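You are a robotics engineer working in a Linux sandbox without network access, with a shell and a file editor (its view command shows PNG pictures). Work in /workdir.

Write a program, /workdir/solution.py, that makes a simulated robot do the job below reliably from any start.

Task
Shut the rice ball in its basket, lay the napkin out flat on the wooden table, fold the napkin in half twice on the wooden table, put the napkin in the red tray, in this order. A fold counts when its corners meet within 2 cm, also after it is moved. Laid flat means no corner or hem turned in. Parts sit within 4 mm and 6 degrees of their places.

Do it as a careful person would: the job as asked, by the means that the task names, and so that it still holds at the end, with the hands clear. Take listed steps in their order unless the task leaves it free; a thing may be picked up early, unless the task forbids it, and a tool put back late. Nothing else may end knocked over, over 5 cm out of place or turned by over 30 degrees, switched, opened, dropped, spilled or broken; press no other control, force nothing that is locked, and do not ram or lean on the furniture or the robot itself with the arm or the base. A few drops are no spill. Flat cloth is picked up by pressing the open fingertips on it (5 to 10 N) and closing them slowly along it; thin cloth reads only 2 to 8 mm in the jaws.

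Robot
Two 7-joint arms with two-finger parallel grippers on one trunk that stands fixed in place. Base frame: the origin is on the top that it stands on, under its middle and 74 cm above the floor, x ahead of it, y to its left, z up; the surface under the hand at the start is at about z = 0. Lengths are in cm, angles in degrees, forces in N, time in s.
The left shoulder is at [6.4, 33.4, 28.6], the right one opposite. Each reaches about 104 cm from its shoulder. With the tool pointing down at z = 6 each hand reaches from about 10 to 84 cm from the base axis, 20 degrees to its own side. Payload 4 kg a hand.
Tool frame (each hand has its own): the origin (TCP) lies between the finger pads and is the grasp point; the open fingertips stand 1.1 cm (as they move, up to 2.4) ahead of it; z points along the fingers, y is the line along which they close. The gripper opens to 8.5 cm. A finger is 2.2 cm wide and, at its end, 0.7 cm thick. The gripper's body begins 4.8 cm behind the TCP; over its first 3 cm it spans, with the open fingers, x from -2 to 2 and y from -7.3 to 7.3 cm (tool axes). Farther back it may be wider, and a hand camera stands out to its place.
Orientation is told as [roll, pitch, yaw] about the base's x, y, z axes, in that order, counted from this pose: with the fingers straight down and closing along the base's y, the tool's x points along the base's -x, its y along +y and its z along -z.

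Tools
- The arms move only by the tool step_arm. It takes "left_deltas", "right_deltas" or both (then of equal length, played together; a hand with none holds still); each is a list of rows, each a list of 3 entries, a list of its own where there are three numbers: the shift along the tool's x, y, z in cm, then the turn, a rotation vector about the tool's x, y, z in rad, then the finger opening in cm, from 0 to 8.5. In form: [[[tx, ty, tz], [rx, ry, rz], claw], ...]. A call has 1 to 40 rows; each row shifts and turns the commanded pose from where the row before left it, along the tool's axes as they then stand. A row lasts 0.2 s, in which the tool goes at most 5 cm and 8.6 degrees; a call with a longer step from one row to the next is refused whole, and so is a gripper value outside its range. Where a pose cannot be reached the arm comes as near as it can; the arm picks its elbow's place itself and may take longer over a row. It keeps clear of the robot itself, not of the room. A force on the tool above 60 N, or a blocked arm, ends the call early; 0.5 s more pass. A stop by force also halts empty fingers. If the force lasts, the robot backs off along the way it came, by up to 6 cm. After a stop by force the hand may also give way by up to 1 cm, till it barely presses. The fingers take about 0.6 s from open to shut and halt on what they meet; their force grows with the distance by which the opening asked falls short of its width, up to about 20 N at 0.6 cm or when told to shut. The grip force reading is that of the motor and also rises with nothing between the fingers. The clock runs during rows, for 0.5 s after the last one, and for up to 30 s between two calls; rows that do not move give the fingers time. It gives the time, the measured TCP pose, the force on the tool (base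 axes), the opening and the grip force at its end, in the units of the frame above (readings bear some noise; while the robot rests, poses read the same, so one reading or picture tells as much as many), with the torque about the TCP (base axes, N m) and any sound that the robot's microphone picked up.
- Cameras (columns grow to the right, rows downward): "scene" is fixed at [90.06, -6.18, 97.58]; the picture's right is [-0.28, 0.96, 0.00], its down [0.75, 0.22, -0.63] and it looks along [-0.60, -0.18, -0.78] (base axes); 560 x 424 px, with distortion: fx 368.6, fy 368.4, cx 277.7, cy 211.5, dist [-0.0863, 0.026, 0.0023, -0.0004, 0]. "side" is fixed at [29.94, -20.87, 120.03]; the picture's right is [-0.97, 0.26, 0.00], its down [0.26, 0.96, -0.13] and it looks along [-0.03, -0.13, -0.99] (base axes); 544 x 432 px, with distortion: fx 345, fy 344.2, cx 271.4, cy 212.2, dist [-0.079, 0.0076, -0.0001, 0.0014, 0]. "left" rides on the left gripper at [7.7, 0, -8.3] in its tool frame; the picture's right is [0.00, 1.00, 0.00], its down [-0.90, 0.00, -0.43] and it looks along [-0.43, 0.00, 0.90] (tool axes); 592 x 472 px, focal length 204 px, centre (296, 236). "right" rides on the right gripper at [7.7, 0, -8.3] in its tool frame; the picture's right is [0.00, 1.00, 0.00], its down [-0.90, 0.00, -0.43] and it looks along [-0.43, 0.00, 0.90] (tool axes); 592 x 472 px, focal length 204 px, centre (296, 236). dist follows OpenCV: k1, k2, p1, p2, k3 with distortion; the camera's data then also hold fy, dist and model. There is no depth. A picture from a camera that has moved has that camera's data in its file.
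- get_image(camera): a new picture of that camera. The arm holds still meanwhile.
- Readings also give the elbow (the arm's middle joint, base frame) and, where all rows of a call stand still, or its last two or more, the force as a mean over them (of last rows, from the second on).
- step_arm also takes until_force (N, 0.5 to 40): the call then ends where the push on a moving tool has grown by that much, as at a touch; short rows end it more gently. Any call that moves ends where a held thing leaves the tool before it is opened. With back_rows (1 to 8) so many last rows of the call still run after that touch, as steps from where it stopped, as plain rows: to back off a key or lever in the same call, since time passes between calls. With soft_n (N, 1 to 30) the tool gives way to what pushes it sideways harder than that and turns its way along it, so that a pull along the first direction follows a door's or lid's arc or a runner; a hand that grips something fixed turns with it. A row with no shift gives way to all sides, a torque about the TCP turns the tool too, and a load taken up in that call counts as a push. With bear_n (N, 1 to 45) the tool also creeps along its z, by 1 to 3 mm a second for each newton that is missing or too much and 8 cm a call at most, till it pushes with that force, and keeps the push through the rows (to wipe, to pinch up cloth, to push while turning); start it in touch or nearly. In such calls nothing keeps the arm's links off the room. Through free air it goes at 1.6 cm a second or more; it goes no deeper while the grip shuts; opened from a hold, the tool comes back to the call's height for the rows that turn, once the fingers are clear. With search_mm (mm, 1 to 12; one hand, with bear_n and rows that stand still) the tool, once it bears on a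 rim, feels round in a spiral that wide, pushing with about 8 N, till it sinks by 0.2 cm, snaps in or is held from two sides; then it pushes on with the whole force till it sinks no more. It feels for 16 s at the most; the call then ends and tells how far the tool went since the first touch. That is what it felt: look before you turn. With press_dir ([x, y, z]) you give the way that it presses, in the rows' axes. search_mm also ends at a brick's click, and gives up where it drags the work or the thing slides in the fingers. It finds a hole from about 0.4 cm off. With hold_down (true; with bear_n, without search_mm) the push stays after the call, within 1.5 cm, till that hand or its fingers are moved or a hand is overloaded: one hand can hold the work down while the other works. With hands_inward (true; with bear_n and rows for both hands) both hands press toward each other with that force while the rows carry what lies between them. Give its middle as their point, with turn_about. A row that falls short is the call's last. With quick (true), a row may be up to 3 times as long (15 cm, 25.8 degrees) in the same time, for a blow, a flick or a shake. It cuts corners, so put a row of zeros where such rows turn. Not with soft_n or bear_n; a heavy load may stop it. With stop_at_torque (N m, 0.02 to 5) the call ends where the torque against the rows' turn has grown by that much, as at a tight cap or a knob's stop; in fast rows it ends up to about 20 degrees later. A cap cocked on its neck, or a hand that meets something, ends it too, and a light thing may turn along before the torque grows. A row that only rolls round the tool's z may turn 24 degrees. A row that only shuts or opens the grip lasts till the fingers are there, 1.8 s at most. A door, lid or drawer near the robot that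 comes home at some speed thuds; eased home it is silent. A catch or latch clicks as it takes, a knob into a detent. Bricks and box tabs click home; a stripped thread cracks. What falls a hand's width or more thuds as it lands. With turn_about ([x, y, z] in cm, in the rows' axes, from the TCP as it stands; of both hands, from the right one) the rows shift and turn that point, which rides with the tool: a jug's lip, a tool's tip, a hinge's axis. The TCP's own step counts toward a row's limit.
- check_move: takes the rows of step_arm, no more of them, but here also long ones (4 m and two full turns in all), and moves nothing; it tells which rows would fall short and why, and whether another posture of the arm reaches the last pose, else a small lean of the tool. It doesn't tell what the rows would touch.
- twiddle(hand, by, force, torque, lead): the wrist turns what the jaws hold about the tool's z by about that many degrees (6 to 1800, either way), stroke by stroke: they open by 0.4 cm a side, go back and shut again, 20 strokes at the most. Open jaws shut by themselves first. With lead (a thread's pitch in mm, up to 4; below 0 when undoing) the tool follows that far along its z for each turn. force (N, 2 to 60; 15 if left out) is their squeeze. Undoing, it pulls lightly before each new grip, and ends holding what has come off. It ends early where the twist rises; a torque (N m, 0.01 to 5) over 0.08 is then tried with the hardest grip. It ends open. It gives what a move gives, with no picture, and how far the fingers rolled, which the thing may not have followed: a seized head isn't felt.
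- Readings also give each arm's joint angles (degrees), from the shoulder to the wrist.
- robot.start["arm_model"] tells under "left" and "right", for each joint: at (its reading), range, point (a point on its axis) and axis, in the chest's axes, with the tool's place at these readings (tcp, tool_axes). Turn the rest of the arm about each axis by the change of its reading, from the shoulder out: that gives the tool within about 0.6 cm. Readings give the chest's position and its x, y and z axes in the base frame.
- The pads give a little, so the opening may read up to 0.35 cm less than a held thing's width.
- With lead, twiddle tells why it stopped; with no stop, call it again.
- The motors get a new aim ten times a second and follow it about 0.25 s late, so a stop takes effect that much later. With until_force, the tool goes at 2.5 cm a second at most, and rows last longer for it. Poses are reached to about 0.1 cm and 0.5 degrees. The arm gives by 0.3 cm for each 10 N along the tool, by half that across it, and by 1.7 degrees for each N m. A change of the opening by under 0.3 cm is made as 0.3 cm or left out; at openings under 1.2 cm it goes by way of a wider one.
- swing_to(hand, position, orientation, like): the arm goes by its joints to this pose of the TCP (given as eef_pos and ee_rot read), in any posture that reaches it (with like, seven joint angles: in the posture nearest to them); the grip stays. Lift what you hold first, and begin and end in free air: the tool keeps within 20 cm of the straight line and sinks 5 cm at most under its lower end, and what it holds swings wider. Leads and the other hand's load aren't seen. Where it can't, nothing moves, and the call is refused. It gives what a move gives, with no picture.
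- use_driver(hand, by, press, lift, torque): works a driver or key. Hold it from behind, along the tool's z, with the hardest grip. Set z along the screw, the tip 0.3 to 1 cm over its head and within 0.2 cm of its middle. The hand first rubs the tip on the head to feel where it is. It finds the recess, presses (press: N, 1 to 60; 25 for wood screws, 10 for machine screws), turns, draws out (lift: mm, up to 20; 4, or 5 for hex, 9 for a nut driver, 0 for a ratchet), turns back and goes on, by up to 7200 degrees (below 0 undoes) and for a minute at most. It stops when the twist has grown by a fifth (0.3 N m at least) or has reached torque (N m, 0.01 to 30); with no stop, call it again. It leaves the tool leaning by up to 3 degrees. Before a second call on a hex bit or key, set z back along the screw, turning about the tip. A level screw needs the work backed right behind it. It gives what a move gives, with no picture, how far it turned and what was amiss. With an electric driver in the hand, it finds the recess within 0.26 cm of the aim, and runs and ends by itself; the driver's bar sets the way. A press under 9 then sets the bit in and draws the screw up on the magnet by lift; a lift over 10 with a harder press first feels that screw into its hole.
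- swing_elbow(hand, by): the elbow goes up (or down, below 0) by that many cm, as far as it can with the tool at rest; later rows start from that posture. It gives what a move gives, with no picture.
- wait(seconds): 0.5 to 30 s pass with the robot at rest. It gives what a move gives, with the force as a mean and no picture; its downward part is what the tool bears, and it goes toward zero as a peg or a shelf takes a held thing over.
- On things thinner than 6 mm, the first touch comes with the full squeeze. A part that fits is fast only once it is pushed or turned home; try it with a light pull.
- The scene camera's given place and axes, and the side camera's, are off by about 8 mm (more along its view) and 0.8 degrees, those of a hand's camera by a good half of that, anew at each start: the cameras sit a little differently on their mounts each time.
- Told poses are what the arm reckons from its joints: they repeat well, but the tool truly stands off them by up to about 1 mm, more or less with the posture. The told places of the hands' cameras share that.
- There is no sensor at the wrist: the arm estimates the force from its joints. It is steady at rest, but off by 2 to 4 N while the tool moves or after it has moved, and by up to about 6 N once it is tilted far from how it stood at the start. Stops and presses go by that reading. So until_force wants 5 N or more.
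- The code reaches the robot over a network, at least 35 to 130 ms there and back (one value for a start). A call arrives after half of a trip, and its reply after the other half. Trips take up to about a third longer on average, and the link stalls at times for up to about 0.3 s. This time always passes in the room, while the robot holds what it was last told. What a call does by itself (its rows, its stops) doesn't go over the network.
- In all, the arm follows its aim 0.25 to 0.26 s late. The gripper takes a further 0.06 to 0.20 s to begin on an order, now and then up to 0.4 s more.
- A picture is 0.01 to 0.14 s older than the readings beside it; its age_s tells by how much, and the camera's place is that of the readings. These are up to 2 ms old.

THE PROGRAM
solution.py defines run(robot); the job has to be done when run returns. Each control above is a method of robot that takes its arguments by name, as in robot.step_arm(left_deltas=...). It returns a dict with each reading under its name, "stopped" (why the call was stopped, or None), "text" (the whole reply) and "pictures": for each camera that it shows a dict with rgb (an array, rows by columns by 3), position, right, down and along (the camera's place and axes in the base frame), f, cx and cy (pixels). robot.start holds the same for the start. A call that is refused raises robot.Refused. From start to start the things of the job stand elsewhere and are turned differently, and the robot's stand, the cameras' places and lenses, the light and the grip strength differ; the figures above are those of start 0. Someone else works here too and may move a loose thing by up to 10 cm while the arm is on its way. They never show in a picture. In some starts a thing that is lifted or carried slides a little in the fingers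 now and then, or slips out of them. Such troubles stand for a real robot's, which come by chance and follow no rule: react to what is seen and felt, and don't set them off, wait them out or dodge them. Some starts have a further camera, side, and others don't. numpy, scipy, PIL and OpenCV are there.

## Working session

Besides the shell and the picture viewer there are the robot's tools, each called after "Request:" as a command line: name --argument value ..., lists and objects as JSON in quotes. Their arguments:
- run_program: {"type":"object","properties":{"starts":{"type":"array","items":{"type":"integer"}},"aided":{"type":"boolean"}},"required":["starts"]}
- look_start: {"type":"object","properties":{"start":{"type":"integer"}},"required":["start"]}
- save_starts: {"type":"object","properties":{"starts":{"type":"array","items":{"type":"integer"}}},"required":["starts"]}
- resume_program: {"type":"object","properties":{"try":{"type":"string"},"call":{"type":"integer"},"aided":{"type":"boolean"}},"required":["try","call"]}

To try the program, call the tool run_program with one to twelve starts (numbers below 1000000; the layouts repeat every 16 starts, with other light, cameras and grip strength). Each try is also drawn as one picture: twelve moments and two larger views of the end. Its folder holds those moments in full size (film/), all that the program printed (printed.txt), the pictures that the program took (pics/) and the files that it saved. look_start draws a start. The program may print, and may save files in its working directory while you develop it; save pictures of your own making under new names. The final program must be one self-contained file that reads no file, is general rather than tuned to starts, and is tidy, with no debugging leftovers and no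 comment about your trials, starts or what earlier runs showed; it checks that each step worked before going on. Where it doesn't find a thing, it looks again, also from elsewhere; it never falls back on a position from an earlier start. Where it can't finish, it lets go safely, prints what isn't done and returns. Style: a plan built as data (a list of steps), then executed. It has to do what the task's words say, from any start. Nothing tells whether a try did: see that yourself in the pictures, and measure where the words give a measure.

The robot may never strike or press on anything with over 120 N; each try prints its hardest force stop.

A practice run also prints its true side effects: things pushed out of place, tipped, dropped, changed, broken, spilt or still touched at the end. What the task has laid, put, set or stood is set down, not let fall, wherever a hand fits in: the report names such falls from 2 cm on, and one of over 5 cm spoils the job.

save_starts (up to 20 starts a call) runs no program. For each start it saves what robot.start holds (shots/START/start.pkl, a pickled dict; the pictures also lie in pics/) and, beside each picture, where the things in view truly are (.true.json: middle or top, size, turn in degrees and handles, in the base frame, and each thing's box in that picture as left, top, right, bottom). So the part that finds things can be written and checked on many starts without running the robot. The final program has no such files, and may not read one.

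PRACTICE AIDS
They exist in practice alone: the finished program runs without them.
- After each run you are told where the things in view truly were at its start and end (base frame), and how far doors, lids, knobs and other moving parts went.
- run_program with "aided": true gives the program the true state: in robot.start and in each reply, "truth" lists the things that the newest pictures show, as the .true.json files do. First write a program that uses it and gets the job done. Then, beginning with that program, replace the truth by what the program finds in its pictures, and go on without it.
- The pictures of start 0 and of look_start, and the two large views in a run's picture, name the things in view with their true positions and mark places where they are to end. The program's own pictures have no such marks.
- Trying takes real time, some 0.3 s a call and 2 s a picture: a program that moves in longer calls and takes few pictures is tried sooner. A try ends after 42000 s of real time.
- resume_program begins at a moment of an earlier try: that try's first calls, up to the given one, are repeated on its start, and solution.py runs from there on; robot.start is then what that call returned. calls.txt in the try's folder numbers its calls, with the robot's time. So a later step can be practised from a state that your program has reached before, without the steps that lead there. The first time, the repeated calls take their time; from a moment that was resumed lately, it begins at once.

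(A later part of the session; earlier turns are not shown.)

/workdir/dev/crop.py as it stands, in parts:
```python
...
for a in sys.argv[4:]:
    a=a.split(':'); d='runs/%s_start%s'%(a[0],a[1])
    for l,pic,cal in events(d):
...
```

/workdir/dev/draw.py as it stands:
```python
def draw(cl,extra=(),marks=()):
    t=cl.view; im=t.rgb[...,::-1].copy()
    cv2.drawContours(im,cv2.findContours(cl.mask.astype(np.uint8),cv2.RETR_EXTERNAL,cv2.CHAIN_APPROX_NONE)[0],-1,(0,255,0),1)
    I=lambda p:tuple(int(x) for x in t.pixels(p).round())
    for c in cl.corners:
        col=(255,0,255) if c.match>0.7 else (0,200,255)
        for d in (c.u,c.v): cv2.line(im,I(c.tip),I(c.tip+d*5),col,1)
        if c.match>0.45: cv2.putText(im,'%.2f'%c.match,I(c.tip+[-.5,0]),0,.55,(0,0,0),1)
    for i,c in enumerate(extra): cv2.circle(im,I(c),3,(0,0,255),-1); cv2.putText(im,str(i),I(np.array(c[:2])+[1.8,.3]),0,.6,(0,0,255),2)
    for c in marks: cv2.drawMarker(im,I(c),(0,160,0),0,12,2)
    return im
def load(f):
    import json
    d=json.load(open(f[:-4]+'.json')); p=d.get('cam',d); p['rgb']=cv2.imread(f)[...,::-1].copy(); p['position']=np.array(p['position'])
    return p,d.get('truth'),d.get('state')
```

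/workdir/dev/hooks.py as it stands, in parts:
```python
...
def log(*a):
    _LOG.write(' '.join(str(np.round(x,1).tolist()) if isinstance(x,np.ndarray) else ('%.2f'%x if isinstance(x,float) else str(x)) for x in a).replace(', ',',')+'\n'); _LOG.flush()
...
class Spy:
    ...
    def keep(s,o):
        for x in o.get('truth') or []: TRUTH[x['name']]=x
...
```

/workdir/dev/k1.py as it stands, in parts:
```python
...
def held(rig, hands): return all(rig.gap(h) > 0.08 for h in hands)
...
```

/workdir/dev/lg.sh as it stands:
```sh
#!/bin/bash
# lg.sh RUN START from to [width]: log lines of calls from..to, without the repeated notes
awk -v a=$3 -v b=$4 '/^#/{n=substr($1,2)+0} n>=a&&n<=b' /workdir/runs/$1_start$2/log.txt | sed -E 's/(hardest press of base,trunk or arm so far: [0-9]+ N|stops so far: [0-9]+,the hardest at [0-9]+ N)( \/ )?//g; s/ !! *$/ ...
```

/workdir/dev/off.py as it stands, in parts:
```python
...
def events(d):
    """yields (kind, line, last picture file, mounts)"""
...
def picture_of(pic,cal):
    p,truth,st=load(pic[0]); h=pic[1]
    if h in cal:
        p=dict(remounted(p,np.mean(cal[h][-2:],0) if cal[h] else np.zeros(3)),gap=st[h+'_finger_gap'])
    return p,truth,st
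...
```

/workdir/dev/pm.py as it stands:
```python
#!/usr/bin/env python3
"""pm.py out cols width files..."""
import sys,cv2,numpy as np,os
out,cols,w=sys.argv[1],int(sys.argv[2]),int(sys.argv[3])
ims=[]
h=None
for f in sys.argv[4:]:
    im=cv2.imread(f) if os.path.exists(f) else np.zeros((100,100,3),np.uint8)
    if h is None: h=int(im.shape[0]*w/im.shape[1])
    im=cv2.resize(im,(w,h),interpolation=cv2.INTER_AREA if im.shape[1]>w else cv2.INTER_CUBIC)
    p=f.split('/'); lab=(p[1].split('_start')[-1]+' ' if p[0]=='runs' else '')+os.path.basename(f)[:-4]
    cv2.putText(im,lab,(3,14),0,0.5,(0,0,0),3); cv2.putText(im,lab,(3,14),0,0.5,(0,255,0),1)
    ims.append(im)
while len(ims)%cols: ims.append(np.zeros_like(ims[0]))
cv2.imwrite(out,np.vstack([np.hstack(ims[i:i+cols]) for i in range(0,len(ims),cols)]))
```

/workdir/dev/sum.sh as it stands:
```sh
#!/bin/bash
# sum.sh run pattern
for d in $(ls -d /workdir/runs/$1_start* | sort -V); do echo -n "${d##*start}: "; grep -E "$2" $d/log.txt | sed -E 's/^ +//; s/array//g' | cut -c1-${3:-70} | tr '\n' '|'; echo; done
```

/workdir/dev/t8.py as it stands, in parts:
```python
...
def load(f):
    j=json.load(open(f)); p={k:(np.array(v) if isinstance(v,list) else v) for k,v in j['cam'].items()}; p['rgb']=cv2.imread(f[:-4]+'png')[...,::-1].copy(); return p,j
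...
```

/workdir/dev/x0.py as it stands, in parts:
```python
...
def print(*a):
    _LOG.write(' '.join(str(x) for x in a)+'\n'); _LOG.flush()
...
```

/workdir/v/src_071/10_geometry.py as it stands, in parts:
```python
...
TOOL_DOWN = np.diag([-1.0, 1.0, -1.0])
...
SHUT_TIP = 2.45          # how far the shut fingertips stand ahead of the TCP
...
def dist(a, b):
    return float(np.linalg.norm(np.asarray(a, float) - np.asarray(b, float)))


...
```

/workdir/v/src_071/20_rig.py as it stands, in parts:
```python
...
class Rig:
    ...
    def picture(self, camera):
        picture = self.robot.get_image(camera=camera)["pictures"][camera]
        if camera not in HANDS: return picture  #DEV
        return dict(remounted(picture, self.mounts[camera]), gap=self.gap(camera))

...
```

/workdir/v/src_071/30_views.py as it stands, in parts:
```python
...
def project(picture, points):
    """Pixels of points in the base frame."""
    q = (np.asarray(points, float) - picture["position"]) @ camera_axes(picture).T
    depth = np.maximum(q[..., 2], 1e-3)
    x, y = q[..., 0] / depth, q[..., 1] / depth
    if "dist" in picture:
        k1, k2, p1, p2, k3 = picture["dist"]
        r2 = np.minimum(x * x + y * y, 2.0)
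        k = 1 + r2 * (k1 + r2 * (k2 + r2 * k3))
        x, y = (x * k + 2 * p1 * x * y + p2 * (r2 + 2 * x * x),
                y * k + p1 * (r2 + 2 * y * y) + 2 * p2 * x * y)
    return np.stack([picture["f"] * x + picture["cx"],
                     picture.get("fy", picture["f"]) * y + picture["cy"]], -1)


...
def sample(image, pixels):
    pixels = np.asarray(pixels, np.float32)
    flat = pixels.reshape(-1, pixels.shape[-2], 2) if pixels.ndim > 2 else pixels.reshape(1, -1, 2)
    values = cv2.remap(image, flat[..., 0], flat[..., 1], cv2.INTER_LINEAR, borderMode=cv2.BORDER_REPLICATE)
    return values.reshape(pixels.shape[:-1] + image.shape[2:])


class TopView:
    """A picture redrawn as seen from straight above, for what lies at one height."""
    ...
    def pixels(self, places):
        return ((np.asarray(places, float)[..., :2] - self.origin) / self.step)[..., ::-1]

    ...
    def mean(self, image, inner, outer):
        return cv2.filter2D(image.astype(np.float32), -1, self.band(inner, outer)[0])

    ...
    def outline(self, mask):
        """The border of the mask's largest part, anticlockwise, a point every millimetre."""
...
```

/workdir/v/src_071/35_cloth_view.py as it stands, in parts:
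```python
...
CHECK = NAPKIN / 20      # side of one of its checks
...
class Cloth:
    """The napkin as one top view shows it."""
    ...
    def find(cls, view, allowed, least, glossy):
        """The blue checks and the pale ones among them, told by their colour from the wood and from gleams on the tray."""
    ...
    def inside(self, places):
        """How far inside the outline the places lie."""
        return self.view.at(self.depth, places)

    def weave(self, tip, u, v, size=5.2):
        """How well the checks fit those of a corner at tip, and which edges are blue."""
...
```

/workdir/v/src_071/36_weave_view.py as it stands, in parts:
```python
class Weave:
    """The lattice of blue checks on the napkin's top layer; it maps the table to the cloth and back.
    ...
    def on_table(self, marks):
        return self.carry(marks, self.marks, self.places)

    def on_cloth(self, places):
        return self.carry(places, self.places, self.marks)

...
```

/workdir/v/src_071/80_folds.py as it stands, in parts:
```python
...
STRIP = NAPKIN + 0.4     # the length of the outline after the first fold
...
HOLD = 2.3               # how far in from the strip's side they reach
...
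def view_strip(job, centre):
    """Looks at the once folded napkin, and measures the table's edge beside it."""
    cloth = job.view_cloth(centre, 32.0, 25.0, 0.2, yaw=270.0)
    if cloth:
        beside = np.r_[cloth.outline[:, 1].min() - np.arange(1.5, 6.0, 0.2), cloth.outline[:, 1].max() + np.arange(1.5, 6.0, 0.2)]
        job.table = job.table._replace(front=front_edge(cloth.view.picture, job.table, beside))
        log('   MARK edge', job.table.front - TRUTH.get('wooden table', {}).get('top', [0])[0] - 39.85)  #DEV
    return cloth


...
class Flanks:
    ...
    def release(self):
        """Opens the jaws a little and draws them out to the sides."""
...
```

```bash
cd /workdir; python3 - <<'E'
import glob,re,json,numpy as np,pickle
st=pickle.load(open('shots/0/start.pkl','rb')); print(st['arm_model']['left']['range'])
for s in range(160,172):
    d='runs/071_start%d'%s; L=open(d+'/log.txt').read().split('\n')
    i=[k for k,l in enumerate(L) if 'SEEN basket' in l]; j=[k for k,l in enumerate(L) if 'IN z' in l][0]; i=[k for k in i if k<j][-1]
    n=int(re.match(r'#(\d+)',L[i-1])[1]); J=json.load(open(d+'/p%03d_right.json'%n)); 
    drop=float(L[j].split()[2])-(J['state']['right_eef_pos'][2]-J['truth']['sticky rice ball']['centre'][2])-5.6
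    k=[k for k,l in enumerate(L) if 'SHOT' in l][-1]; n=int(re.match(r'#(\d+)',L[k+1])[1]); J=json.load(open(d+'/p%03d_left.json'%n))['state']
    after=[l for l in L[k:k+12] if l.startswith('#%d '%(n+3))][0]
    print(s,'drop %.2f'%drop,'L',np.round(J['left_joint angles']).astype(int),np.round(J['left_elbow']).astype(int),'R',np.round(J['right_joint angles']).astype(int),np.round(J['right_elbow']).astype(int),re.findall(r'el\S+ j7=\S+',after))
E
cat dev/ik.py
```

```text
[[-175.0, 175.0], [-126.0, 126.0], [-175.0, 175.0], [2.0, 145.0], [-175.0, 175.0], [-117.0, 117.0], [-175.0, 175.0]]
160 drop 1.99 L [  50   51   23  142 -116   65   93] [28  8 55] R [-18  50  -4 142 -69  36 103] [ 36 -44  56] ['el[33,44,59] j7=127', 'el[24,-40,66] j7=79']
161 drop 1.81 L [  53   51   24  141 -116   66   90] [26  7 55] R [-22  50  -6 142 -65  34 102] [ 36 -45  56] ['el[32,42,60] j7=123', 'el[24,-41,66] j7=79']
162 drop 1.79 L [  52   52   24  142 -117   66   91] [27  7 55] R [-21  50  -7 141 -64  34 101] [ 36 -45  56] ['el[41,36,52] j7=158', 'el[32,-45,59] j7=92']
163 drop 1.89 L [  51   52   24  142 -116   66   92] [27  7 55] R [-19  50  -7 142 -66  34 102] [ 36 -44  56] ['el[32,43,60] j7=108', 'el[24,-40,66] j7=80']
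164 drop 1.88 L [  52   51   24  142 -117   66   91] [27  7 55] R [-19  50  -6 141 -63  35 100] [ 36 -44  56] ['el[33,43,59] j7=149', 'el[24,-40,66] j7=78']
165 drop 1.79 L [  51   52   24  142 -116   66   92] [27  8 55] R [-19  50  -6 142 -66  34 102] [ 36 -44  56] ['el[33,44,59] j7=147', 'el[24,-40,66] j7=79']
166 drop 2.41 L [  53   51   24  142 -117   65   91] [26  7 55] R [-19  50  -6 141 -64  35 101] [ 36 -44  56] ['el[35,38,58] j7=128', 'el[28,-42,63] j7=86']
167 drop 1.83 L [  53   52   24  142 -118   66   91] [26  7 54] R [-20  50  -6 141 -66  35 101] [ 36 -44  56] ['el[33,43,59] j7=147', 'el[24,-40,66] j7=78']
168 drop 1.68 L [  51   52   24  142 -118   66   92] [27  8 55] R [-19  50  -6 142 -66  35 102] [ 36 -44  56] ['el[33,44,59] j7=146', 'el[24,-40,66] j7=78']
169 drop 1.96 L [  53   52   25  142 -117   66   91] [26  7 55] R [-21  50  -6 141 -64  34 101] [ 36 -45  56] ['el[33,43,59] j7=144', 'el[24,-41,66] j7=79']
170 drop 1.78 L [  53   52   24  143 -117   66   92] [26  7 54] R [-20  50  -6 141 -63  35 100] [ 36 -44  56] ['el[42,38,51] j7=164', 'el[33,-45,59] j7=94']
171 drop 1.80 L [  53   51   24  141 -108   65   95] [26  7 55] R [-18  51 -14 141 -47  29  90] [ 37 -44  55] ['el[35,38,58] j7=107', 'el[28,-42,63] j7=82']
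import pickle,json,glob,numpy as np
exec(''.join(open(f).read() for f in sorted(glob.glob('/workdir/src/*.py'))))
st=pickle.load(open('/workdir/shots/7/start.pkl','rb'))
arms={h:Arm(st,h) for h in HANDS}
def elbow(arm,q):
    turn,shift=np.eye(3),np.zeros(3)
    for step,point in list(zip(Rotation.from_rotvec(arm.axes*(q-arm.zero)[:,None],degrees=True).as_matrix(),arm.points))[:3]:
        shift=shift+turn@(point-step@point); turn=turn@step
    return turn@arm.points[3]+shift
def ik(arm,q,at,W=np.ones(7)):
    for _ in range(6):
        def miss(q):
            p,a=arm.forward(q); return np.r_[p-at.p,Rotation.from_matrix(a@at.axes.T).as_rotvec()*30]
        m=miss(q); J=np.array([(miss(q+e*1e-2)-m)/1e-2 for e in np.eye(7)]).T
        q=q-W*(np.linalg.pinv(J*W)@m)
    return q
def follow(arm,q,poses):
    out=[]
    for a,b in zip(poses,poses[1:]):
        for s in np.linspace(0,1,6)[1:]:
            q=ik(arm,q,Pose(a.p+(b.p-a.p)*s,a.yaw+(b.yaw-a.yaw)*s,a.lean+(b.lean-a.lean)*s))
        out.append(elbow(arm,q))
    return np.array(out),q
if __name__=='__main__':
    S=json.load(open('/workdir/runs/067_start135/p037_left.json'))['state']
    rig=type('R',(),dict(arms=arms))
    for h,y in (('left',1.9),('right',-11.0)):
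        q=np.array(S[h+'_joint angles']); print(h,q,elbow(arms[h],q).round(),S[h+'_elbow'])
        for dy in (0,-5):
            ps=[flank_pose(rig,h,np.array([57.8-33*s,y+dy]),z,np.array([1.,0]),r,sl) for s,z,r,sl in ((0,0,0,60),)+TURN_OVER]
            for j3 in (None,0,-20,20):
                q0=q.copy()
                if j3 is not None:
                    q0[2]=j3; W=np.ones(7); W[2]=0; q0=ik(arms[h],ik(arms[h],q0,ps[0],W),ps[0],W)
                else: q0=ik(arms[h],q0,ps[0])
                e,q1=follow(arms[h],q0,ps); print(dy,j3,elbow(arms[h],q0).round(),e[:,1].round(),q0.round(),q1.round())
```

```bash
cd /workdir; cat > dev/t19.py <<'E'
exec(open('/workdir/dev/off.py').read())
f1=lambda v:'(%s)'%' '.join('%.1f'%x for x in v)
def tips(st,h):
    A=Rotation.from_euler('xyz',st[h+'_ee_rot'],degrees=True).as_matrix()@TOOL_DOWN
    return np.array(st[h+'_eef_pos'])+A[:,2]*SHUT_TIP,A
for d in sorted(glob.glob('runs/%s_start*'%sys.argv[1])):
    L=open(d+'/log.txt').read().split('\n')
    ks=[k for k,l in enumerate(L) if 'SHOT' in l][-4:]
    if not ks: continue
    Js=[json.load(open(d+'/p%03d_left.json'%int(re.match(r'#(\d+)',L[k+1])[1]))) for k in ks]
    ab=[np.array(eval(l.split('abs')[1])) for l in L[ks[0]-14:ks[-1]+14] if 'MARK abs' in l]
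    rear=np.argsort(ab[0][:,0])[:2]; top=[i for i in range(4) if i not in rear]
    oc=[np.array(J['truth']['napkin']['own_corners']) for J in Js]; t,A=tips(Js[-1]['state'],'left')
    r0=ab[0][rear].mean(0); e=ab[-1]
    print(d[-3:],'rear0',f1(r0[:2]),'moved@grip',f1((ab[1][rear].mean(0)-r0)[:2]),'@.85',f1((oc[1][rear].mean(0)-r0)[:2]),'free',f1((e[rear].mean(0)-r0)[:2]),'| tips-rear0',f1((t-r0)[:2]),'| rear',*[f1(e[i]-np.r_[t[:2],0]) for i in rear],'top',*[f1(e[i]-np.r_[t[:2],0]) for i in top],'g%.2f'%Js[-1]['state']['left_finger_gap'])
    print('      held(tool xyz)',*[f1((oc[1][i]-tips(Js[1]['state'],'left')[0])@tips(Js[1]['state'],'left')[1]) for i in top],' slid',*[f1(ab[0][i]-[Js[0]['truth']['wooden table']['top'][0]+39.85,r0[1],0]) for i in top])
E
python3 dev/t19.py 071
```

```text
160 rear0 (23.9 -3.0) moved@grip (0.0 0.0) @.85 (0.0 0.0) free (-0.8 0.3) | tips-rear0 (-0.0 -1.3) | rear (-0.7 1.8 0.4) (-0.7 1.3 0.1) top (-0.5 1.7 0.8) (-0.4 1.8 0.8) g0.20
      held(tool xyz) (-0.2 0.0 -1.6) (-0.0 -0.1 -1.8)  slid (1.2 1.1 -1.9) (1.2 1.2 -1.6)
161 rear0 (23.4 -2.8) moved@grip (0.0 0.0) @.85 (0.0 0.0) free (-0.5 0.3) | tips-rear0 (0.5 -2.4) | rear (-1.2 2.7 0.1) (-0.8 2.9 1.0) top (-0.7 2.8 1.0) (0.7 3.0 0.3) g0.20
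      held(tool xyz) (0.1 -0.1 -2.5) (1.4 -0.0 -2.3)  slid (1.8 1.1 -0.7) (0.9 0.6 1.4)
162 rear0 (23.9 -3.0) moved@grip (0.2 0.2) @.85 (0.2 0.1) free (-0.1 0.5) | tips-rear0 (0.2 -1.7) | rear (-0.5 2.0 0.6) (-0.2 2.4 1.0) top (-1.5 1.9 0.6) (-1.8 1.4 0.7) g0.20
      held(tool xyz) (-0.6 0.0 -2.1) (-1.0 0.0 -1.8)  slid (2.0 1.4 -1.4) (2.0 1.2 -1.5)
163 rear0 (23.0 -2.4) moved@grip (0.6 0.3) @.85 (0.7 0.3) free (0.5 0.5) | tips-rear0 (1.1 -2.2) | rear (-0.8 2.4 0.1) (-0.5 2.9 0.1) top (-0.9 2.1 0.9) (-1.0 1.8 0.9) g0.20
      held(tool xyz) (0.2 -0.0 -1.9) (0.1 0.1 -1.6)  slid (1.8 0.4 -0.6) (1.4 0.2 -0.6)
164 rear0 (23.2 -2.7) moved@grip (0.0 0.0) @.85 (-0.1 0.0) free (-0.1 0.4) | tips-rear0 (0.8 -2.2) | rear (-0.9 2.3 0.1) (-1.0 2.8 0.1) top (-0.8 2.2 0.4) (0.1 0.6 0.5) g0.21
      held(tool xyz) (-0.0 0.0 -2.2) (0.8 0.1 -0.2)  slid (2.2 1.3 -0.2) (1.0 -0.2 0.2)
165 rear0 (23.4 -2.3) moved@grip (0.0 0.0) @.85 (0.0 0.0) free (0.0 0.2) | tips-rear0 (0.7 -2.2) | rear (-0.9 2.3 0.1) (-0.6 2.6 0.2) top (-1.1 2.6 0.2) (-1.6 2.1 0.6) g0.25
      held(tool xyz) (-0.3 -0.1 -2.4) (-0.4 0.0 -2.1)  slid (2.5 0.8 0.1) (1.9 0.8 -0.7)
166 rear0 (23.1 -2.5) moved@grip (0.0 0.0) @.85 (0.0 0.0) free (-0.1 0.3) | tips-rear0 (0.8 -2.3) | rear (-1.1 2.8 0.1) (-0.7 2.5 0.1) top (-0.4 2.2 0.3) (-1.2 2.2 0.4) g0.21
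      held(tool xyz) (0.9 -0.1 -2.3) (-0.2 0.0 -2.1)  slid (1.2 0.8 -0.2) (1.9 0.5 -0.6)
167 rear0 (22.2 -2.9) moved@grip (1.4 -0.8) @.85 (1.4 -0.8) free (-0.9 -4.1) | tips-rear0 (1.5 -2.2) | rear (-2.7 -2.2 0.1) (-2.2 -1.7 0.2) top (-1.5 -1.1 0.9) (13.1 -8.4 1.0) g0.16
      held(tool xyz) (1.3 0.1 -2.3) (11.0 6.8 8.4)  slid (1.1 1.5 -0.1) (0.2 1.0 0.0)
168 rear0 (23.3 -2.1) moved@grip (0.7 -0.4) @.85 (0.7 -0.4) free (0.8 0.0) | tips-rear0 (1.3 -2.3) | rear (-0.7 2.1 0.1) (-0.3 2.6 0.2) top (0.1 1.5 1.0) (0.4 1.7 1.0) g0.20
      held(tool xyz) (1.2 0.0 -1.3) (1.5 0.0 -1.3)  slid (0.9 0.2 -1.2) (0.8 0.3 -1.2)
169 rear0 (23.2 -2.6) moved@grip (1.0 -0.4) @.85 (1.0 -0.4) free (1.1 -0.1) | tips-rear0 (0.9 -2.4) | rear (0.2 2.1 0.1) (0.3 2.5 0.4) top (-0.8 1.4 1.3) (-1.2 2.3 0.5) g0.29
      held(tool xyz) (0.6 0.0 -2.0) (0.6 -0.0 -2.8)  slid (1.1 0.7 -1.2) (1.5 0.9 -1.2)
170 rear0 (23.2 -2.5) moved@grip (0.0 0.0) @.85 (0.0 -0.0) free (-0.2 0.3) | tips-rear0 (0.5 -2.2) | rear (-0.8 2.7 0.5) (-0.5 2.3 0.1) top (-0.4 2.8 0.5) (-0.9 2.3 0.4) g0.20
      held(tool xyz) (0.4 0.0 -2.4) (-0.3 0.1 -2.0)  slid (1.6 1.1 -0.5) (1.5 0.8 -0.9)
171 rear0 (18.6 -2.3) moved@grip (0.0 0.0) @.85 (0.0 0.0) free (0.0 0.4) | tips-rear0 (0.8 -2.1) | rear (-1.0 2.3 0.1) (-0.6 2.8 0.2) top (-1.1 2.1 0.2) (-1.3 1.6 0.2) g0.20
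      held(tool xyz) (-0.2 -0.1 -2.4) (-0.6 -0.0 -1.6)  slid (2.2 0.9 -0.1) (2.1 0.4 -0.3)
```

```bash
cd /workdir; for s in 160 161 162 164 167 168 169 170; do echo -n "$s "; awk '/ST strip/{on=1} on&&/pic right/{printf "%s ",$1} on&&/MARK shift/{printf "s=%s ",$3} on&&/SIDES/{printf "%s%s ",$2,$3} /STEP slide/{on=0; printf "| "}' runs/071_start$s/log.txt; echo; done
```

```text
160 #206 [36.0,35.9][17.7,17.7] [36.0,35.9][17.7,17.7] s=5.88 #213 [32.9,32.1][17.7,17.9] s=0.06 | 
161 #155 [35.2,36.4][17.8,17.8] [35.2,36.4][17.8,17.8] s=5.04 #162 [32.9,32.8][17.8,17.7] s=0.53 #169 [33.0,32.8][17.8,17.6] s=0.44 #176 [32.8,32.8][17.8,17.5] s=0.40 #183 | #346 [35.0,35.8][17.8,17.5] [35.0,35.8][17.8,17.5] s=4.98 #353 [32.6,32.2][17.6,17.5] s=0.08 | 
162 #226 [35.4,36.2][17.9,17.4] [35.4,36.2][17.9,17.4] s=5.44 #233 [32.8,32.8][17.8,17.8] s=0.50 #240 [32.4,32.3][17.8,17.8] s=0.00 | 
164 #182 [35.2,36.0][17.5,17.4] [35.2,36.0][17.5,17.4] s=5.56 #189 [32.8,32.8][17.4,17.8] s=0.44 #196 [32.4,32.7][17.5,17.7] s=0.16 | 
167 #238 [34.2,34.8][16.9,17.7] [34.2,34.8][16.9,17.7] s=4.14 #245 [33.0,32.4][17.1,17.6] s=0.45 #252 [33.0,32.3][17.1,17.6] s=0.22 | 
168 #172 [34.0,36.2][17.6,17.8] [34.0,36.2][17.6,17.8] s=5.31 #179 [32.0,32.8][17.7,17.6] s=0.14 | 
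169 #142 [35.0,36.0][17.9,17.5] [35.0,36.0][17.9,17.5] s=5.75 #149 [32.8,33.0][17.9,17.5] s=0.38 #158 [32.7,33.0][17.8,17.3] s=0.37 #165 [32.6,32.6][17.9,17.5] s=0.20 | 
170 #140 [34.9,35.6][17.7,17.7] [34.9,35.6][17.7,17.7] s=5.47 #147 [32.9,32.9][17.8,17.7] s=0.53 #154 [32.8,32.9][17.7,17.5] s=0.46 #161 [32.7,32.5][17.7,17.6] s=0.21 | 
```

```bash
cd /workdir; cat > dev/t20.py <<'E'
"""t20.py: left ends of the strip, rear and front, from given pictures: run start:pic ..."""
exec(open('/workdir/dev/off.py').read())
rows=[]
for a in sys.argv[2:]:
    s,*ns=a.split(':'); d='runs/%s_start%s'%(sys.argv[1],s); tiles=[]
    for n in ns:
        for l,pic,cal in events(d):
            if pic and int(pic[0].split('/p')[-1][:3])==int(n): break
        p,T,st=picture_of(pic,cal); oc=np.array(T['napkin']['own_corners']); o=np.argsort(oc[:,0])
        for pair in (o[:2],o[2:]):
            c=oc[pair].mean(0)[:2]+(1.5 if pair[0] in o[:2] else -1.5,-1.5); v=TopView(p,c,5,.2,.04); im=v.rgb[...,::-1].copy()
            for i in pair:
                q=project(p,oc[i]); 
                # where the true corner shows on the z=.2 plane
                ray=oc[i]-p['position']; w=p['position']+ray*(0.2-p['position'][2])/ray[2]
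                cv2.circle(im,tuple(int(x) for x in v.pixels(w)),3,(0,0,255),-1); cv2.putText(im,'%d:%.1f'%(i,oc[i][2]),(5,30+16*list(pair).index(i)),0,.5,(0,0,255),1)
            cv2.putText(im,'%s:%s'%(s,n),(5,13),0,.5,(0,0,0),1); tiles.append(im)
    rows.append(np.hstack(tiles))
cv2.imwrite('v/a.png',np.vstack(rows))
E
python3 dev/t20.py 071 161:346:353 164:182:196 167:238:252 168:172:179 162:226:240
```

```text
(no output)
```

View /workdir/v/a.png

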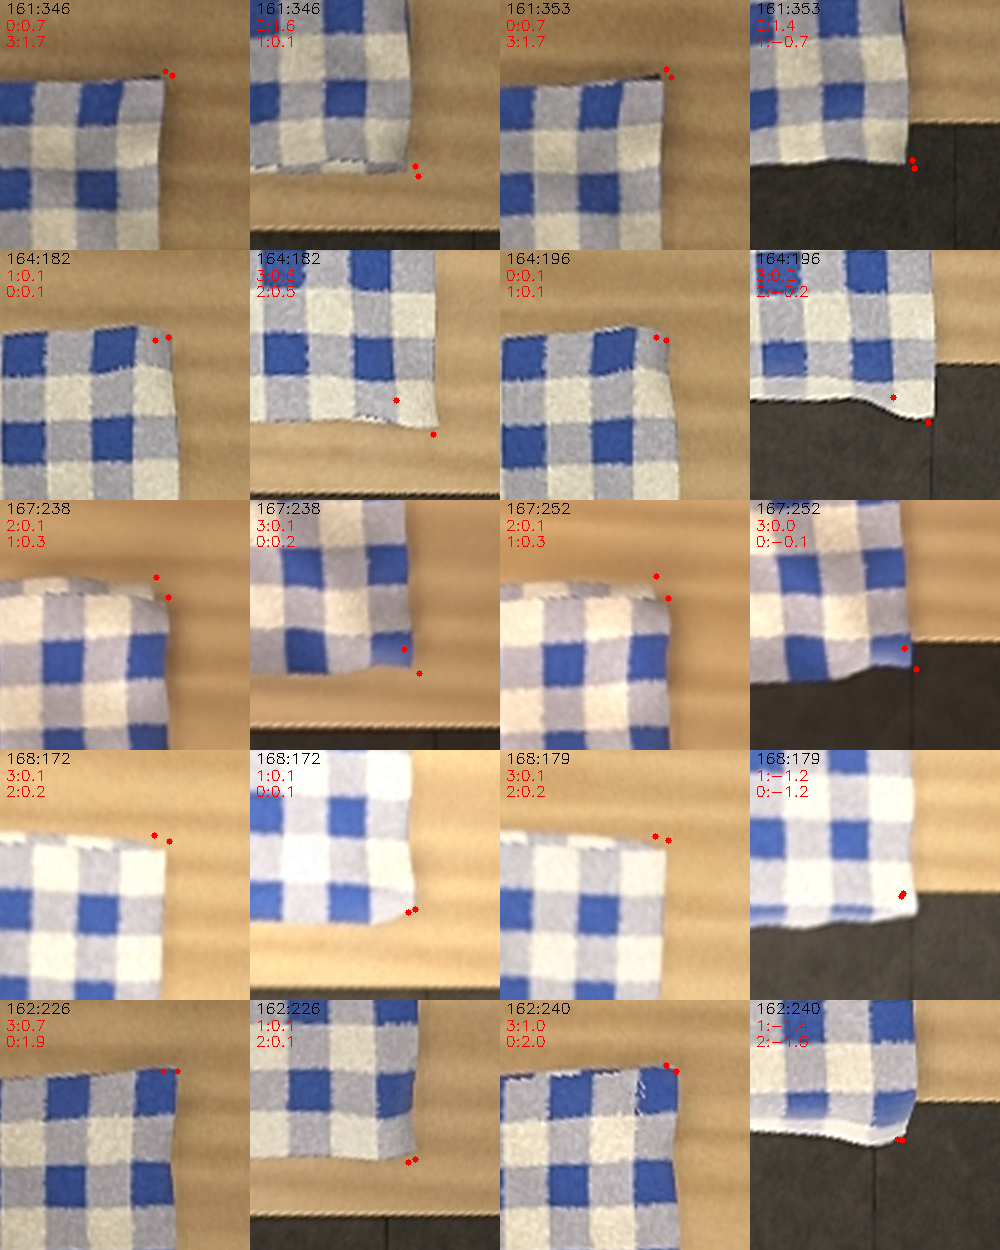

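```bash
cd /workdir; f=""; for s in 162 168 161; do for n in $(grep -A1 SHOT runs/071_start$s/log.txt | grep "pic left" | tail -4 | sed -E 's/#([0-9]+).*/\1/'); do f="$f runs/071_start$s/p${n}_left.png"; done; done; python3 dev/pm.py v/a.png 4 400 $f
```

```text
(no output)
```

View /workdir/v/a.png

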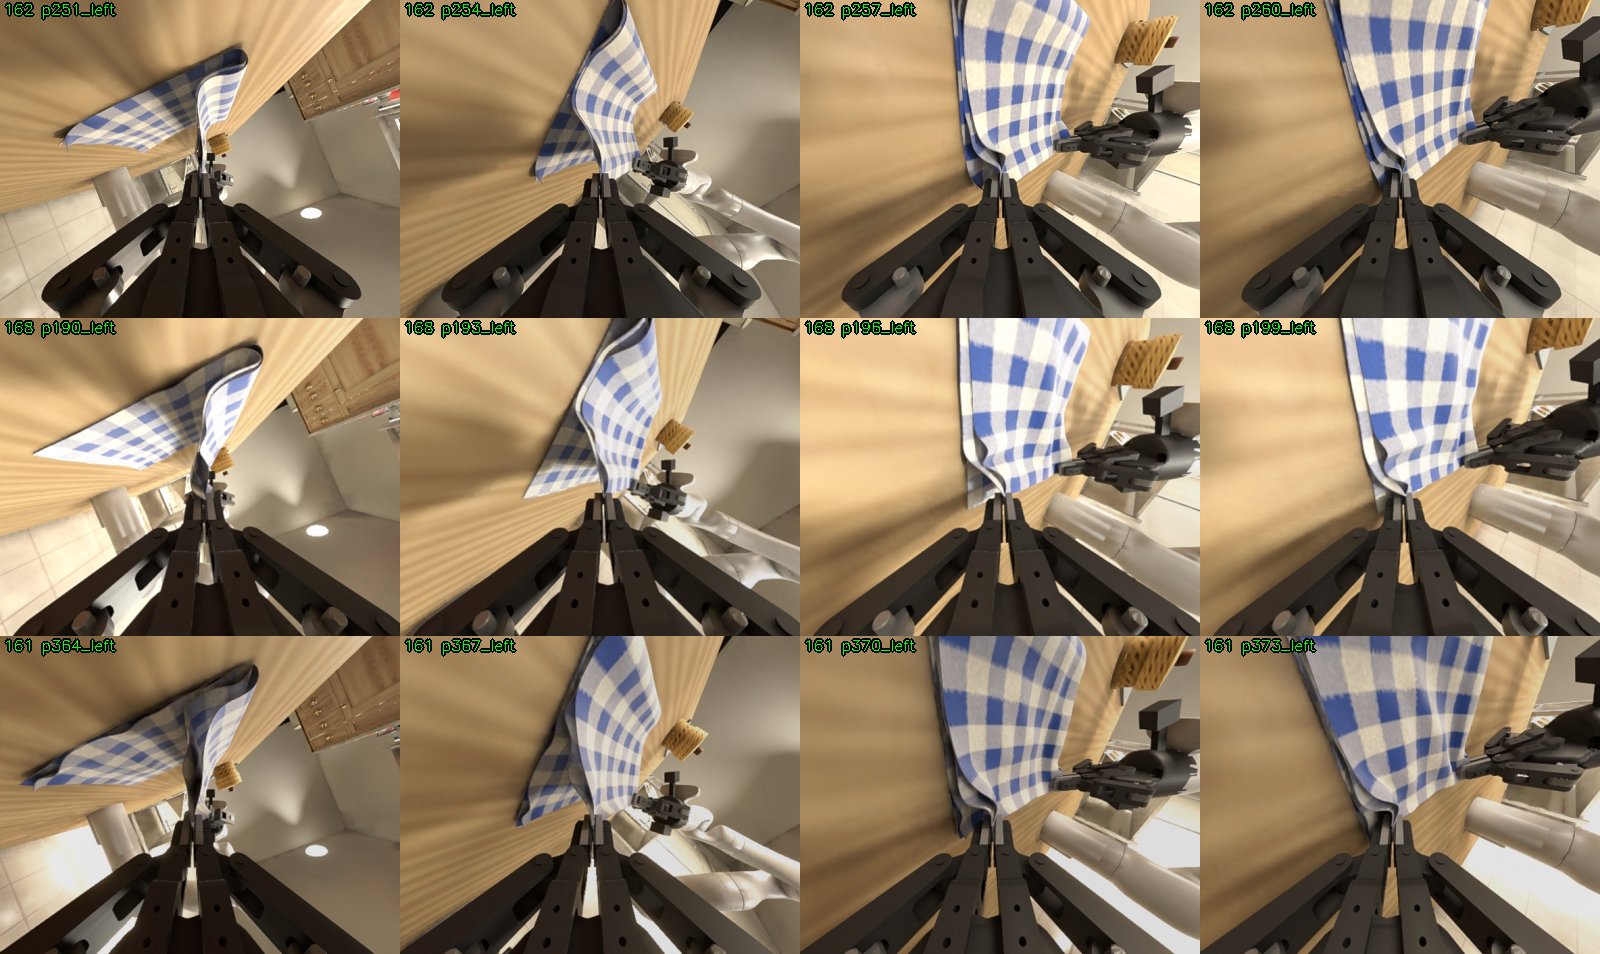

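```bash
cd /workdir
cat > dev/t21.py <<'E'
"""t21.py RUN STEPNAME [half]: last right-hand picture before that STEP line, per start"""
exec(open('/workdir/dev/off.py').read())
def shots(run,step):
    for d in sorted(glob.glob('runs/%s_start*'%run)):
        for l,pic,cal in events(d):
            if l.startswith('STEP '+step) and pic: yield d,pic,picture_of(pic,cal)
if __name__=='__main__':
    tiles=[]; half=float(sys.argv[3]) if len(sys.argv)>3 else 12.
    for d,pic,(p,T,st) in shots(sys.argv[1],sys.argv[2]):
        oc=np.array(T['napkin']['own_corners']); c=np.array(T['napkin']['centre'][:2]); v=TopView(p,c,half,.7,half*2/340); im=v.rgb[...,::-1].copy()
        for i in range(4):
            ray=oc[i]-p['position']; w=p['position']+ray*(0.7-p['position'][2])/ray[2]; cv2.circle(im,tuple(int(x) for x in v.pixels(w)),2,(0,0,255) if 'tray' not in sys.argv[2] else (0,255,0),-1)
        cv2.putText(im,'%s %.1f'%(d[-3:],max(dist(a,b) for a in oc for b in oc)),(5,15),0,.55,(0,0,0),2); tiles.append(im)
    while len(tiles)%4: tiles.append(0*tiles[0])
    cv2.imwrite('v/a.png',np.vstack([np.hstack(tiles[i:i+4]) for i in range(0,len(tiles),4)]))
E
python3 dev/t21.py 071 check_folds; dev/sum.sh 071 "STEP check|STEP put_in" 30; for s in 160 161 162 163 164 165 166 167 168 169 170 171; do grep -B3 "STEP check_folds" runs/071_start$s/log.txt | grep SIDES; done
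```

```text
160: STEP check_folds True t=491 ca|STEP put_in_tray True t=605 ca|
161: STEP check_folds True t=776 ca|STEP put_in_tray True t=895 ca|
162: STEP check_folds True t=538 ca|STEP put_in_tray True t=655 ca|
163: STEP check_folds True t=312 ca|STEP put_in_tray True t=430 ca|
164: STEP check_folds True t=442 ca|STEP put_in_tray True t=555 ca|
165: STEP check_folds True t=345 ca|STEP put_in_tray True t=462 ca|
166: STEP check_folds True t=357 ca|STEP put_in_tray True t=476 ca|
167: STEP check_folds True t=557 ca|STEP put_in_tray True t=673 ca|
168: STEP check_folds True t=395 ca|STEP put_in_tray True t=502 ca|
169: STEP check_folds True t=380 ca|STEP put_in_tray True t=489 ca|
170: STEP check_folds True t=367 ca|STEP put_in_tray False t=481 c|
171: STEP check_folds True t=376 ca|STEP put_in_tray True t=488 ca|
   SIDES [17.1,16.5] [17.5,18.2] fill 1.063
   SIDES [17.4,17.2] [17.5,18.1] fill 1.044
   SIDES [17.2,17.2] [17.3,18.4] fill 1.061
   SIDES [16.9,17.5] [17.4,18.3] fill 1.063
   SIDES [17.2,16.9] [17.6,18.2] fill 1.044
   SIDES [17.3,17.3] [17.1,18.4] fill 1.047
   SIDES [16.8,17.4] [17.5,18.1] fill 1.066
   SIDES [17.1,17.4] [17.3,17.5] fill 1.077
   SIDES [16.6,17.3] [17.4,17.4] fill 1.072
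   SIDES [17.2,17.7] [17.1,18.2] fill 1.048
   SIDES [17.0,17.7] [17.0,17.9] fill 1.059
   SIDES [16.2,16.8] [17.6,18.2] fill 1.077
```

View /workdir/v/a.png

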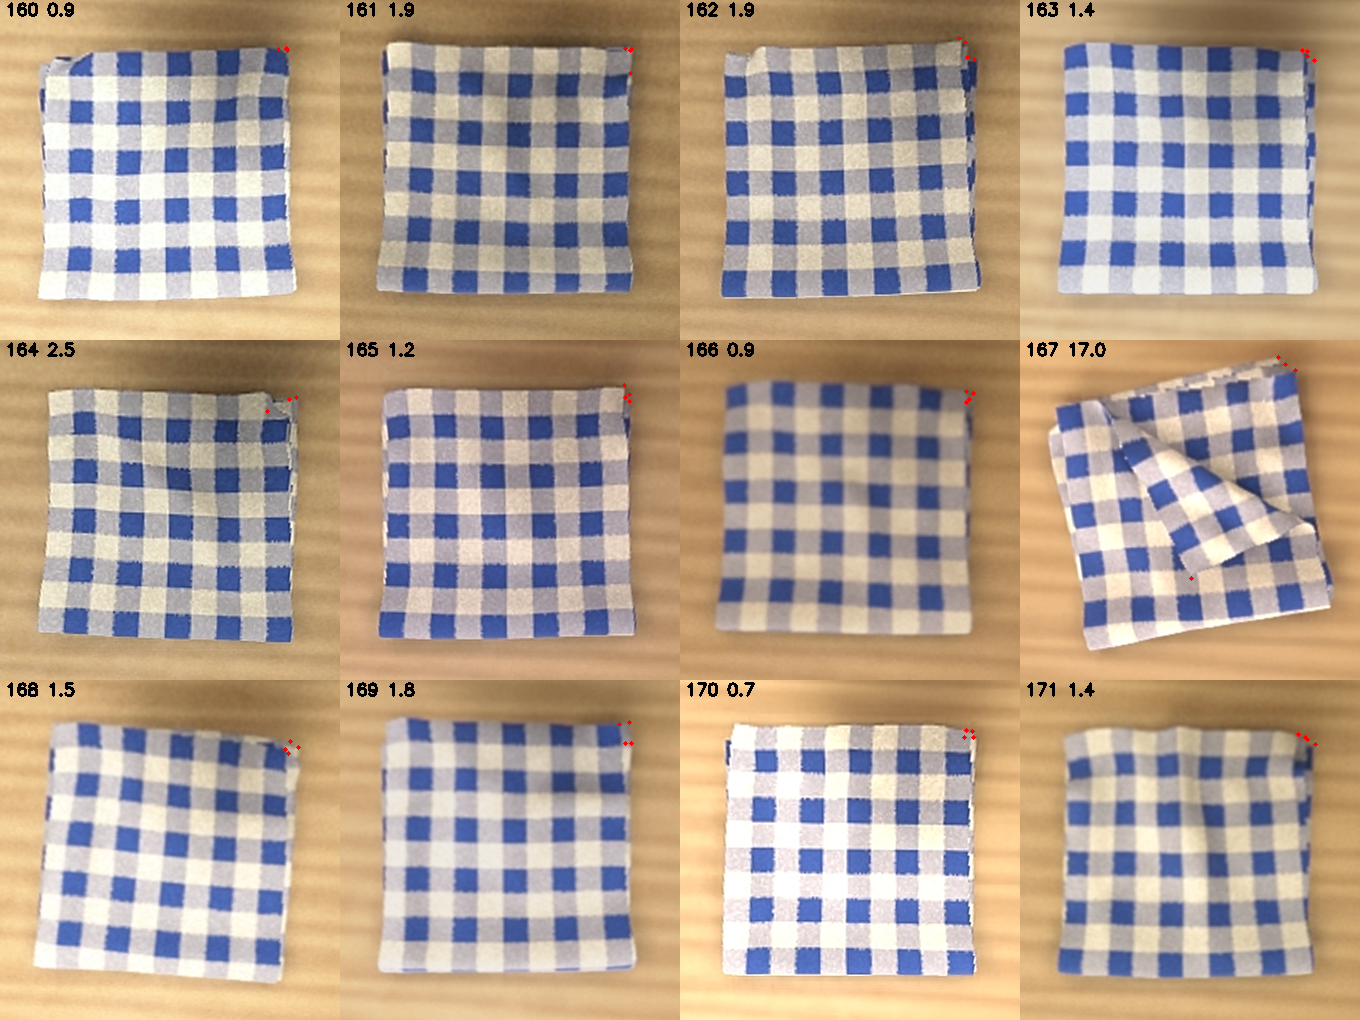

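```bash
cd /workdir; for s in 160 161 162 163 164 165 166 167 168 169 170 171; do echo -n "$s "; awk '/NAP v/{nap=$0} /SHORT/{sh=$2" "$3} /STEP lay_out True/{a=nap; b=sh} /ST strip/{st=$0} END{print a; print "    ",b, st}' runs/071_start$s/log.txt | python3 -c "
import sys,re
a,b=sys.stdin.read().split('\n')[:2]
c=eval(re.search(r'\[\[.*\]\]',a)[0]); print('flat',' '.join('%s%s%.1f'%('F' if p[0]>33 else 'R','l' if p[1]>-8 else 'r',p[2]) for p in c),a.split(']]')[1].split()[0],'short',b.split('ST')[0].strip(),'| strip',re.sub(r' o0.*','',b.split('strip')[1])[10:])"; done
```

```text
160 flat Fr0.1 Fl0.1 Rl0.6 Rr0.1 0.99 short [0.1,0.5,0.2,0.6] 0.56 | strip  (17.8 0.0|0.3) (17.4 0.1|0.2) (-17.6 -0.1|2.1) (-17.4 -0.6|1.5)
161 flat Rr0.7 Fr0.1 Fl1.2 Rl1.4 0.97 short [0.0,0.3,0.4,-0.0] 0.23 | strip  (-17.6 0.0|0.7) (18.0 0.2|0.1) (16.9 -0.3|1.6) (-16.9 0.0|1.7)
162 flat Rl2.0 Fl0.1 Fr0.3 Rr0.1 0.99 short [0.9,0.2,0.3,0.1] 0.84 | strip  (-17.4 -0.1|1.9) (17.5 0.4|0.1) (17.5 0.1|0.1) (-18.1 -0.4|0.7)
163 flat Fl0.1 Rl0.1 Rr1.1 Fr0.1 0.99 short [-0.1,0.3,0.2,0.4] 0.16 | strip  (17.7 0.1|0.1) (-17.5 0.3|0.1) (-17.7 -0.2|0.1) (17.6 -0.1|0.1)
164 flat Rr1.4 Rl0.1 Fl0.3 Fr0.1 0.98 short [0.3,0.3,0.4,0.2] 0.40 | strip  (-17.0 -0.2|0.1) (-17.1 0.2|0.1) (18.4 0.6|0.5) (17.0 -1.0|0.6)
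165 flat Rl0.8 Fl0.4 Fr0.1 Rr0.1 0.97 short [0.1,0.4,-0.0,-0.2] 0.18 | strip  (-17.6 -0.1|1.0) (17.8 0.2|0.9) (17.5 0.2|0.2) (-18.1 -0.2|0.1)
166 flat Fl0.1 Rl0.1 Rr2.0 Fr0.1 0.96 short [0.1,0.3,0.4,0.2] 0.35 | strip  (17.2 0.1|0.1) (-17.9 0.1|0.1) (-17.2 -0.3|0.1) (18.0 -0.1|0.1)
167 flat Fl0.3 Rl0.1 Rr1.8 Fr1.8 0.97 short [0.3,-0.1,0.0,0.6] 0.44 | strip  (18.0 0.6|0.2) (-17.1 0.0|0.3) (-18.0 -0.4|0.1) (17.1 0.0|0.1)
168 flat Fr1.1 Fl0.1 Rl0.1 Rr0.1 0.96 short [-0.1,0.5,0.2,0.4] 0.30 | strip  (17.5 -0.2|0.1) (17.4 0.1|0.1) (-17.4 0.2|0.2) (-17.7 -0.4|0.1)
169 flat Fr0.6 Fl0.1 Rl0.7 Rr0.1 0.97 short [0.2,-0.0,0.4,-0.1] 0.28 | strip  (17.5 -0.1|0.1) (18.0 0.1|0.1) (-17.5 0.2|0.8) (-17.7 -0.2|0.1)
170 flat Rr1.8 Rl0.8 Fl0.1 Fr0.1 0.97 short [0.4,0.3,0.0,0.2] 0.15 | strip  (-17.6 -0.2|0.1) (-17.9 0.1|0.7) (17.6 0.4|0.1) (17.7 -0.0|0.1)
171 flat Rl1.1 Fl0.1 Fr0.1 Rr0.3 0.96 short [0.9,0.4,-0.3,0.1] 0.23 | strip  (-17.4 0.1|1.2) (17.6 0.4|0.6) (17.4 -0.1|0.5) (-18.0 -0.1|0.1)
```

```bash
cd /workdir; cat > dev/t22.py <<'E'
exec(open('/workdir/dev/off.py').read())
f1=lambda v:'(%s)'%' '.join('%.1f'%x for x in v)
def tips(st,h):
    A=Rotation.from_euler('xyz',st[h+'_ee_rot'],degrees=True).as_matrix()@TOOL_DOWN
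    return np.array(st[h+'_eef_pos'])+A[:,2]*SHUT_TIP
def drift(picture,weave,origin,z=0.35):
    marks=origin+np.mgrid[0:4*CHECK:CHECK/6,0:2*CHECK:CHECK/6].reshape(2,-1).T
    rgb=sample(picture['rgb'].astype(np.float32),project(picture,np.c_[weave.on_table(marks),np.full(len(marks),z)]))+6
    blue=np.log(rgb[:,2]/rgb[:,0]); w=(blue-blue.mean())@np.exp(1j*np.pi*marks/CHECK)/len(marks)
    return np.angle(w)*CHECK/np.pi,abs(w)
E_=[]
for d in sorted(glob.glob('runs/071_start*')):
    shots=[]; sh=False
    for l,pic,cal in events(d):
        if l.startswith('STEP slide_to_edge True'): P=picture_of(pic,cal); shots=[]
        if 'MARK edge' in l and not shots: edge=float(l.split()[-1])
        if sh and ' pic ' in l: shots.append(picture_of(pic,cal))
        if 'SHOT' in l: sh=True
        if l.startswith('STEP'): sh=False
        if 'ST free' in l and len(shots)==8 and 'fin' not in dir(): pass
        if 'MARK abs' in l and len(shots)==8 and sh: fin=np.array(eval(l.split('abs')[1]))
    p,T,st=P; front=T['wooden table']['top'][0]+39.85+edge
    view=TopView(p,T['napkin']['centre'][:2],25,.35); cloth=Cloth.find(view,view.grid[...,0]<front-.1,60,np.zeros(view.seen.shape,bool))
    w=Weave(cloth); keep=cloth.inside(w.places)>0.65; n=len(w.marks); w.places,w.marks=w.places[keep],w.marks[keep]
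    o=w.on_cloth(cloth.outline[::3]); (ur,vr),(_,vl)=np.percentile(o,[8,92],axis=0)
    snap=(np.round((ur+.25)/CHECK-.5)+.5)*CHECK
    R,F=w.on_table(np.array([[snap,vl],[snap+35,vl]])); Rr,Fr=w.on_table(np.array([[snap,vr],[snap+35,vr]]))
    oc=np.array(T['napkin']['own_corners']); rear=np.argsort(oc[:,0])[:2]; top=[i for i in range(4) if i not in rear]
    dl,al=drift(shots[0][0],w,np.array([snap+4,vl-1.0-2*CHECK])); dr,ar=drift(shots[1][0],w,np.array([snap+4,vr+1.5]))
    mv=(np.array(shots[0][1]['napkin']['own_corners'])[rear]-oc[rear]).mean(0)[:2]
    t=tips(shots[6][2],'left'); ell=F[0]-front
    err=fin[top].mean(0)[:2]-fin[rear].mean(0)[:2]
    pred=t[0]-ell-(R[0]+dl[0]); E_.append((err[0],pred,t[0]-ell-R[0]))
    print(d[-3:],'edge%.2f'%edge,'n%d/%d'%(keep.sum(),n),'p%.1f'%(snap-ur),'R-true',*[f1(np.r_[R-oc[i,:2],oc[i,2]]) for i in rear],'ell %.1f/%.1f'%(ell,Fr[0]-front),'drift',f1(dl),f1(dr),'true',f1(mv),'amp %.2f %.2f'%(al,ar),'err',f1(err),'pred %.1f'%pred,'y %.1f'%(t[1]+HOLD-R[1]-dl[1]))
E_=np.array([e for e in E_ if abs(e[0])<3]); print(E_[:,0].std(),(E_[:,0]-E_[:,1]).mean(),(E_[:,0]-E_[:,1]).std(),(E_[:,0]-E_[:,2]).std())
E
python3 dev/t22.py
```

```text
Traceback (most recent call last):
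  File "/workdir/dev/t22.py", line 34, in <module>
    print(d[-3:],'edge%.2f'%edge,'n%d/%d'%(keep.sum(),n),'p%.1f'%(snap-ur),'R-true',*[f1(np.r_[R-oc[i,:2],oc[i,2]]) for i in rear],'ell %.1f/%.1f'%(ell,Fr[0]-front),'drift',f1(dl),f1(dr),'true',f1(mv),'amp %.2f %.2f'%(al,ar),'err',f1(err),'pred %.1f'%pred,'y %.1f'%(t[1]+HOLD-R[1]-dl[1]))
                                                                                                                                                                                                         ~~~~~~~~~~~~~~~^~~~~~~~
TypeError: only length-1 arrays can be converted to Python scalars
```

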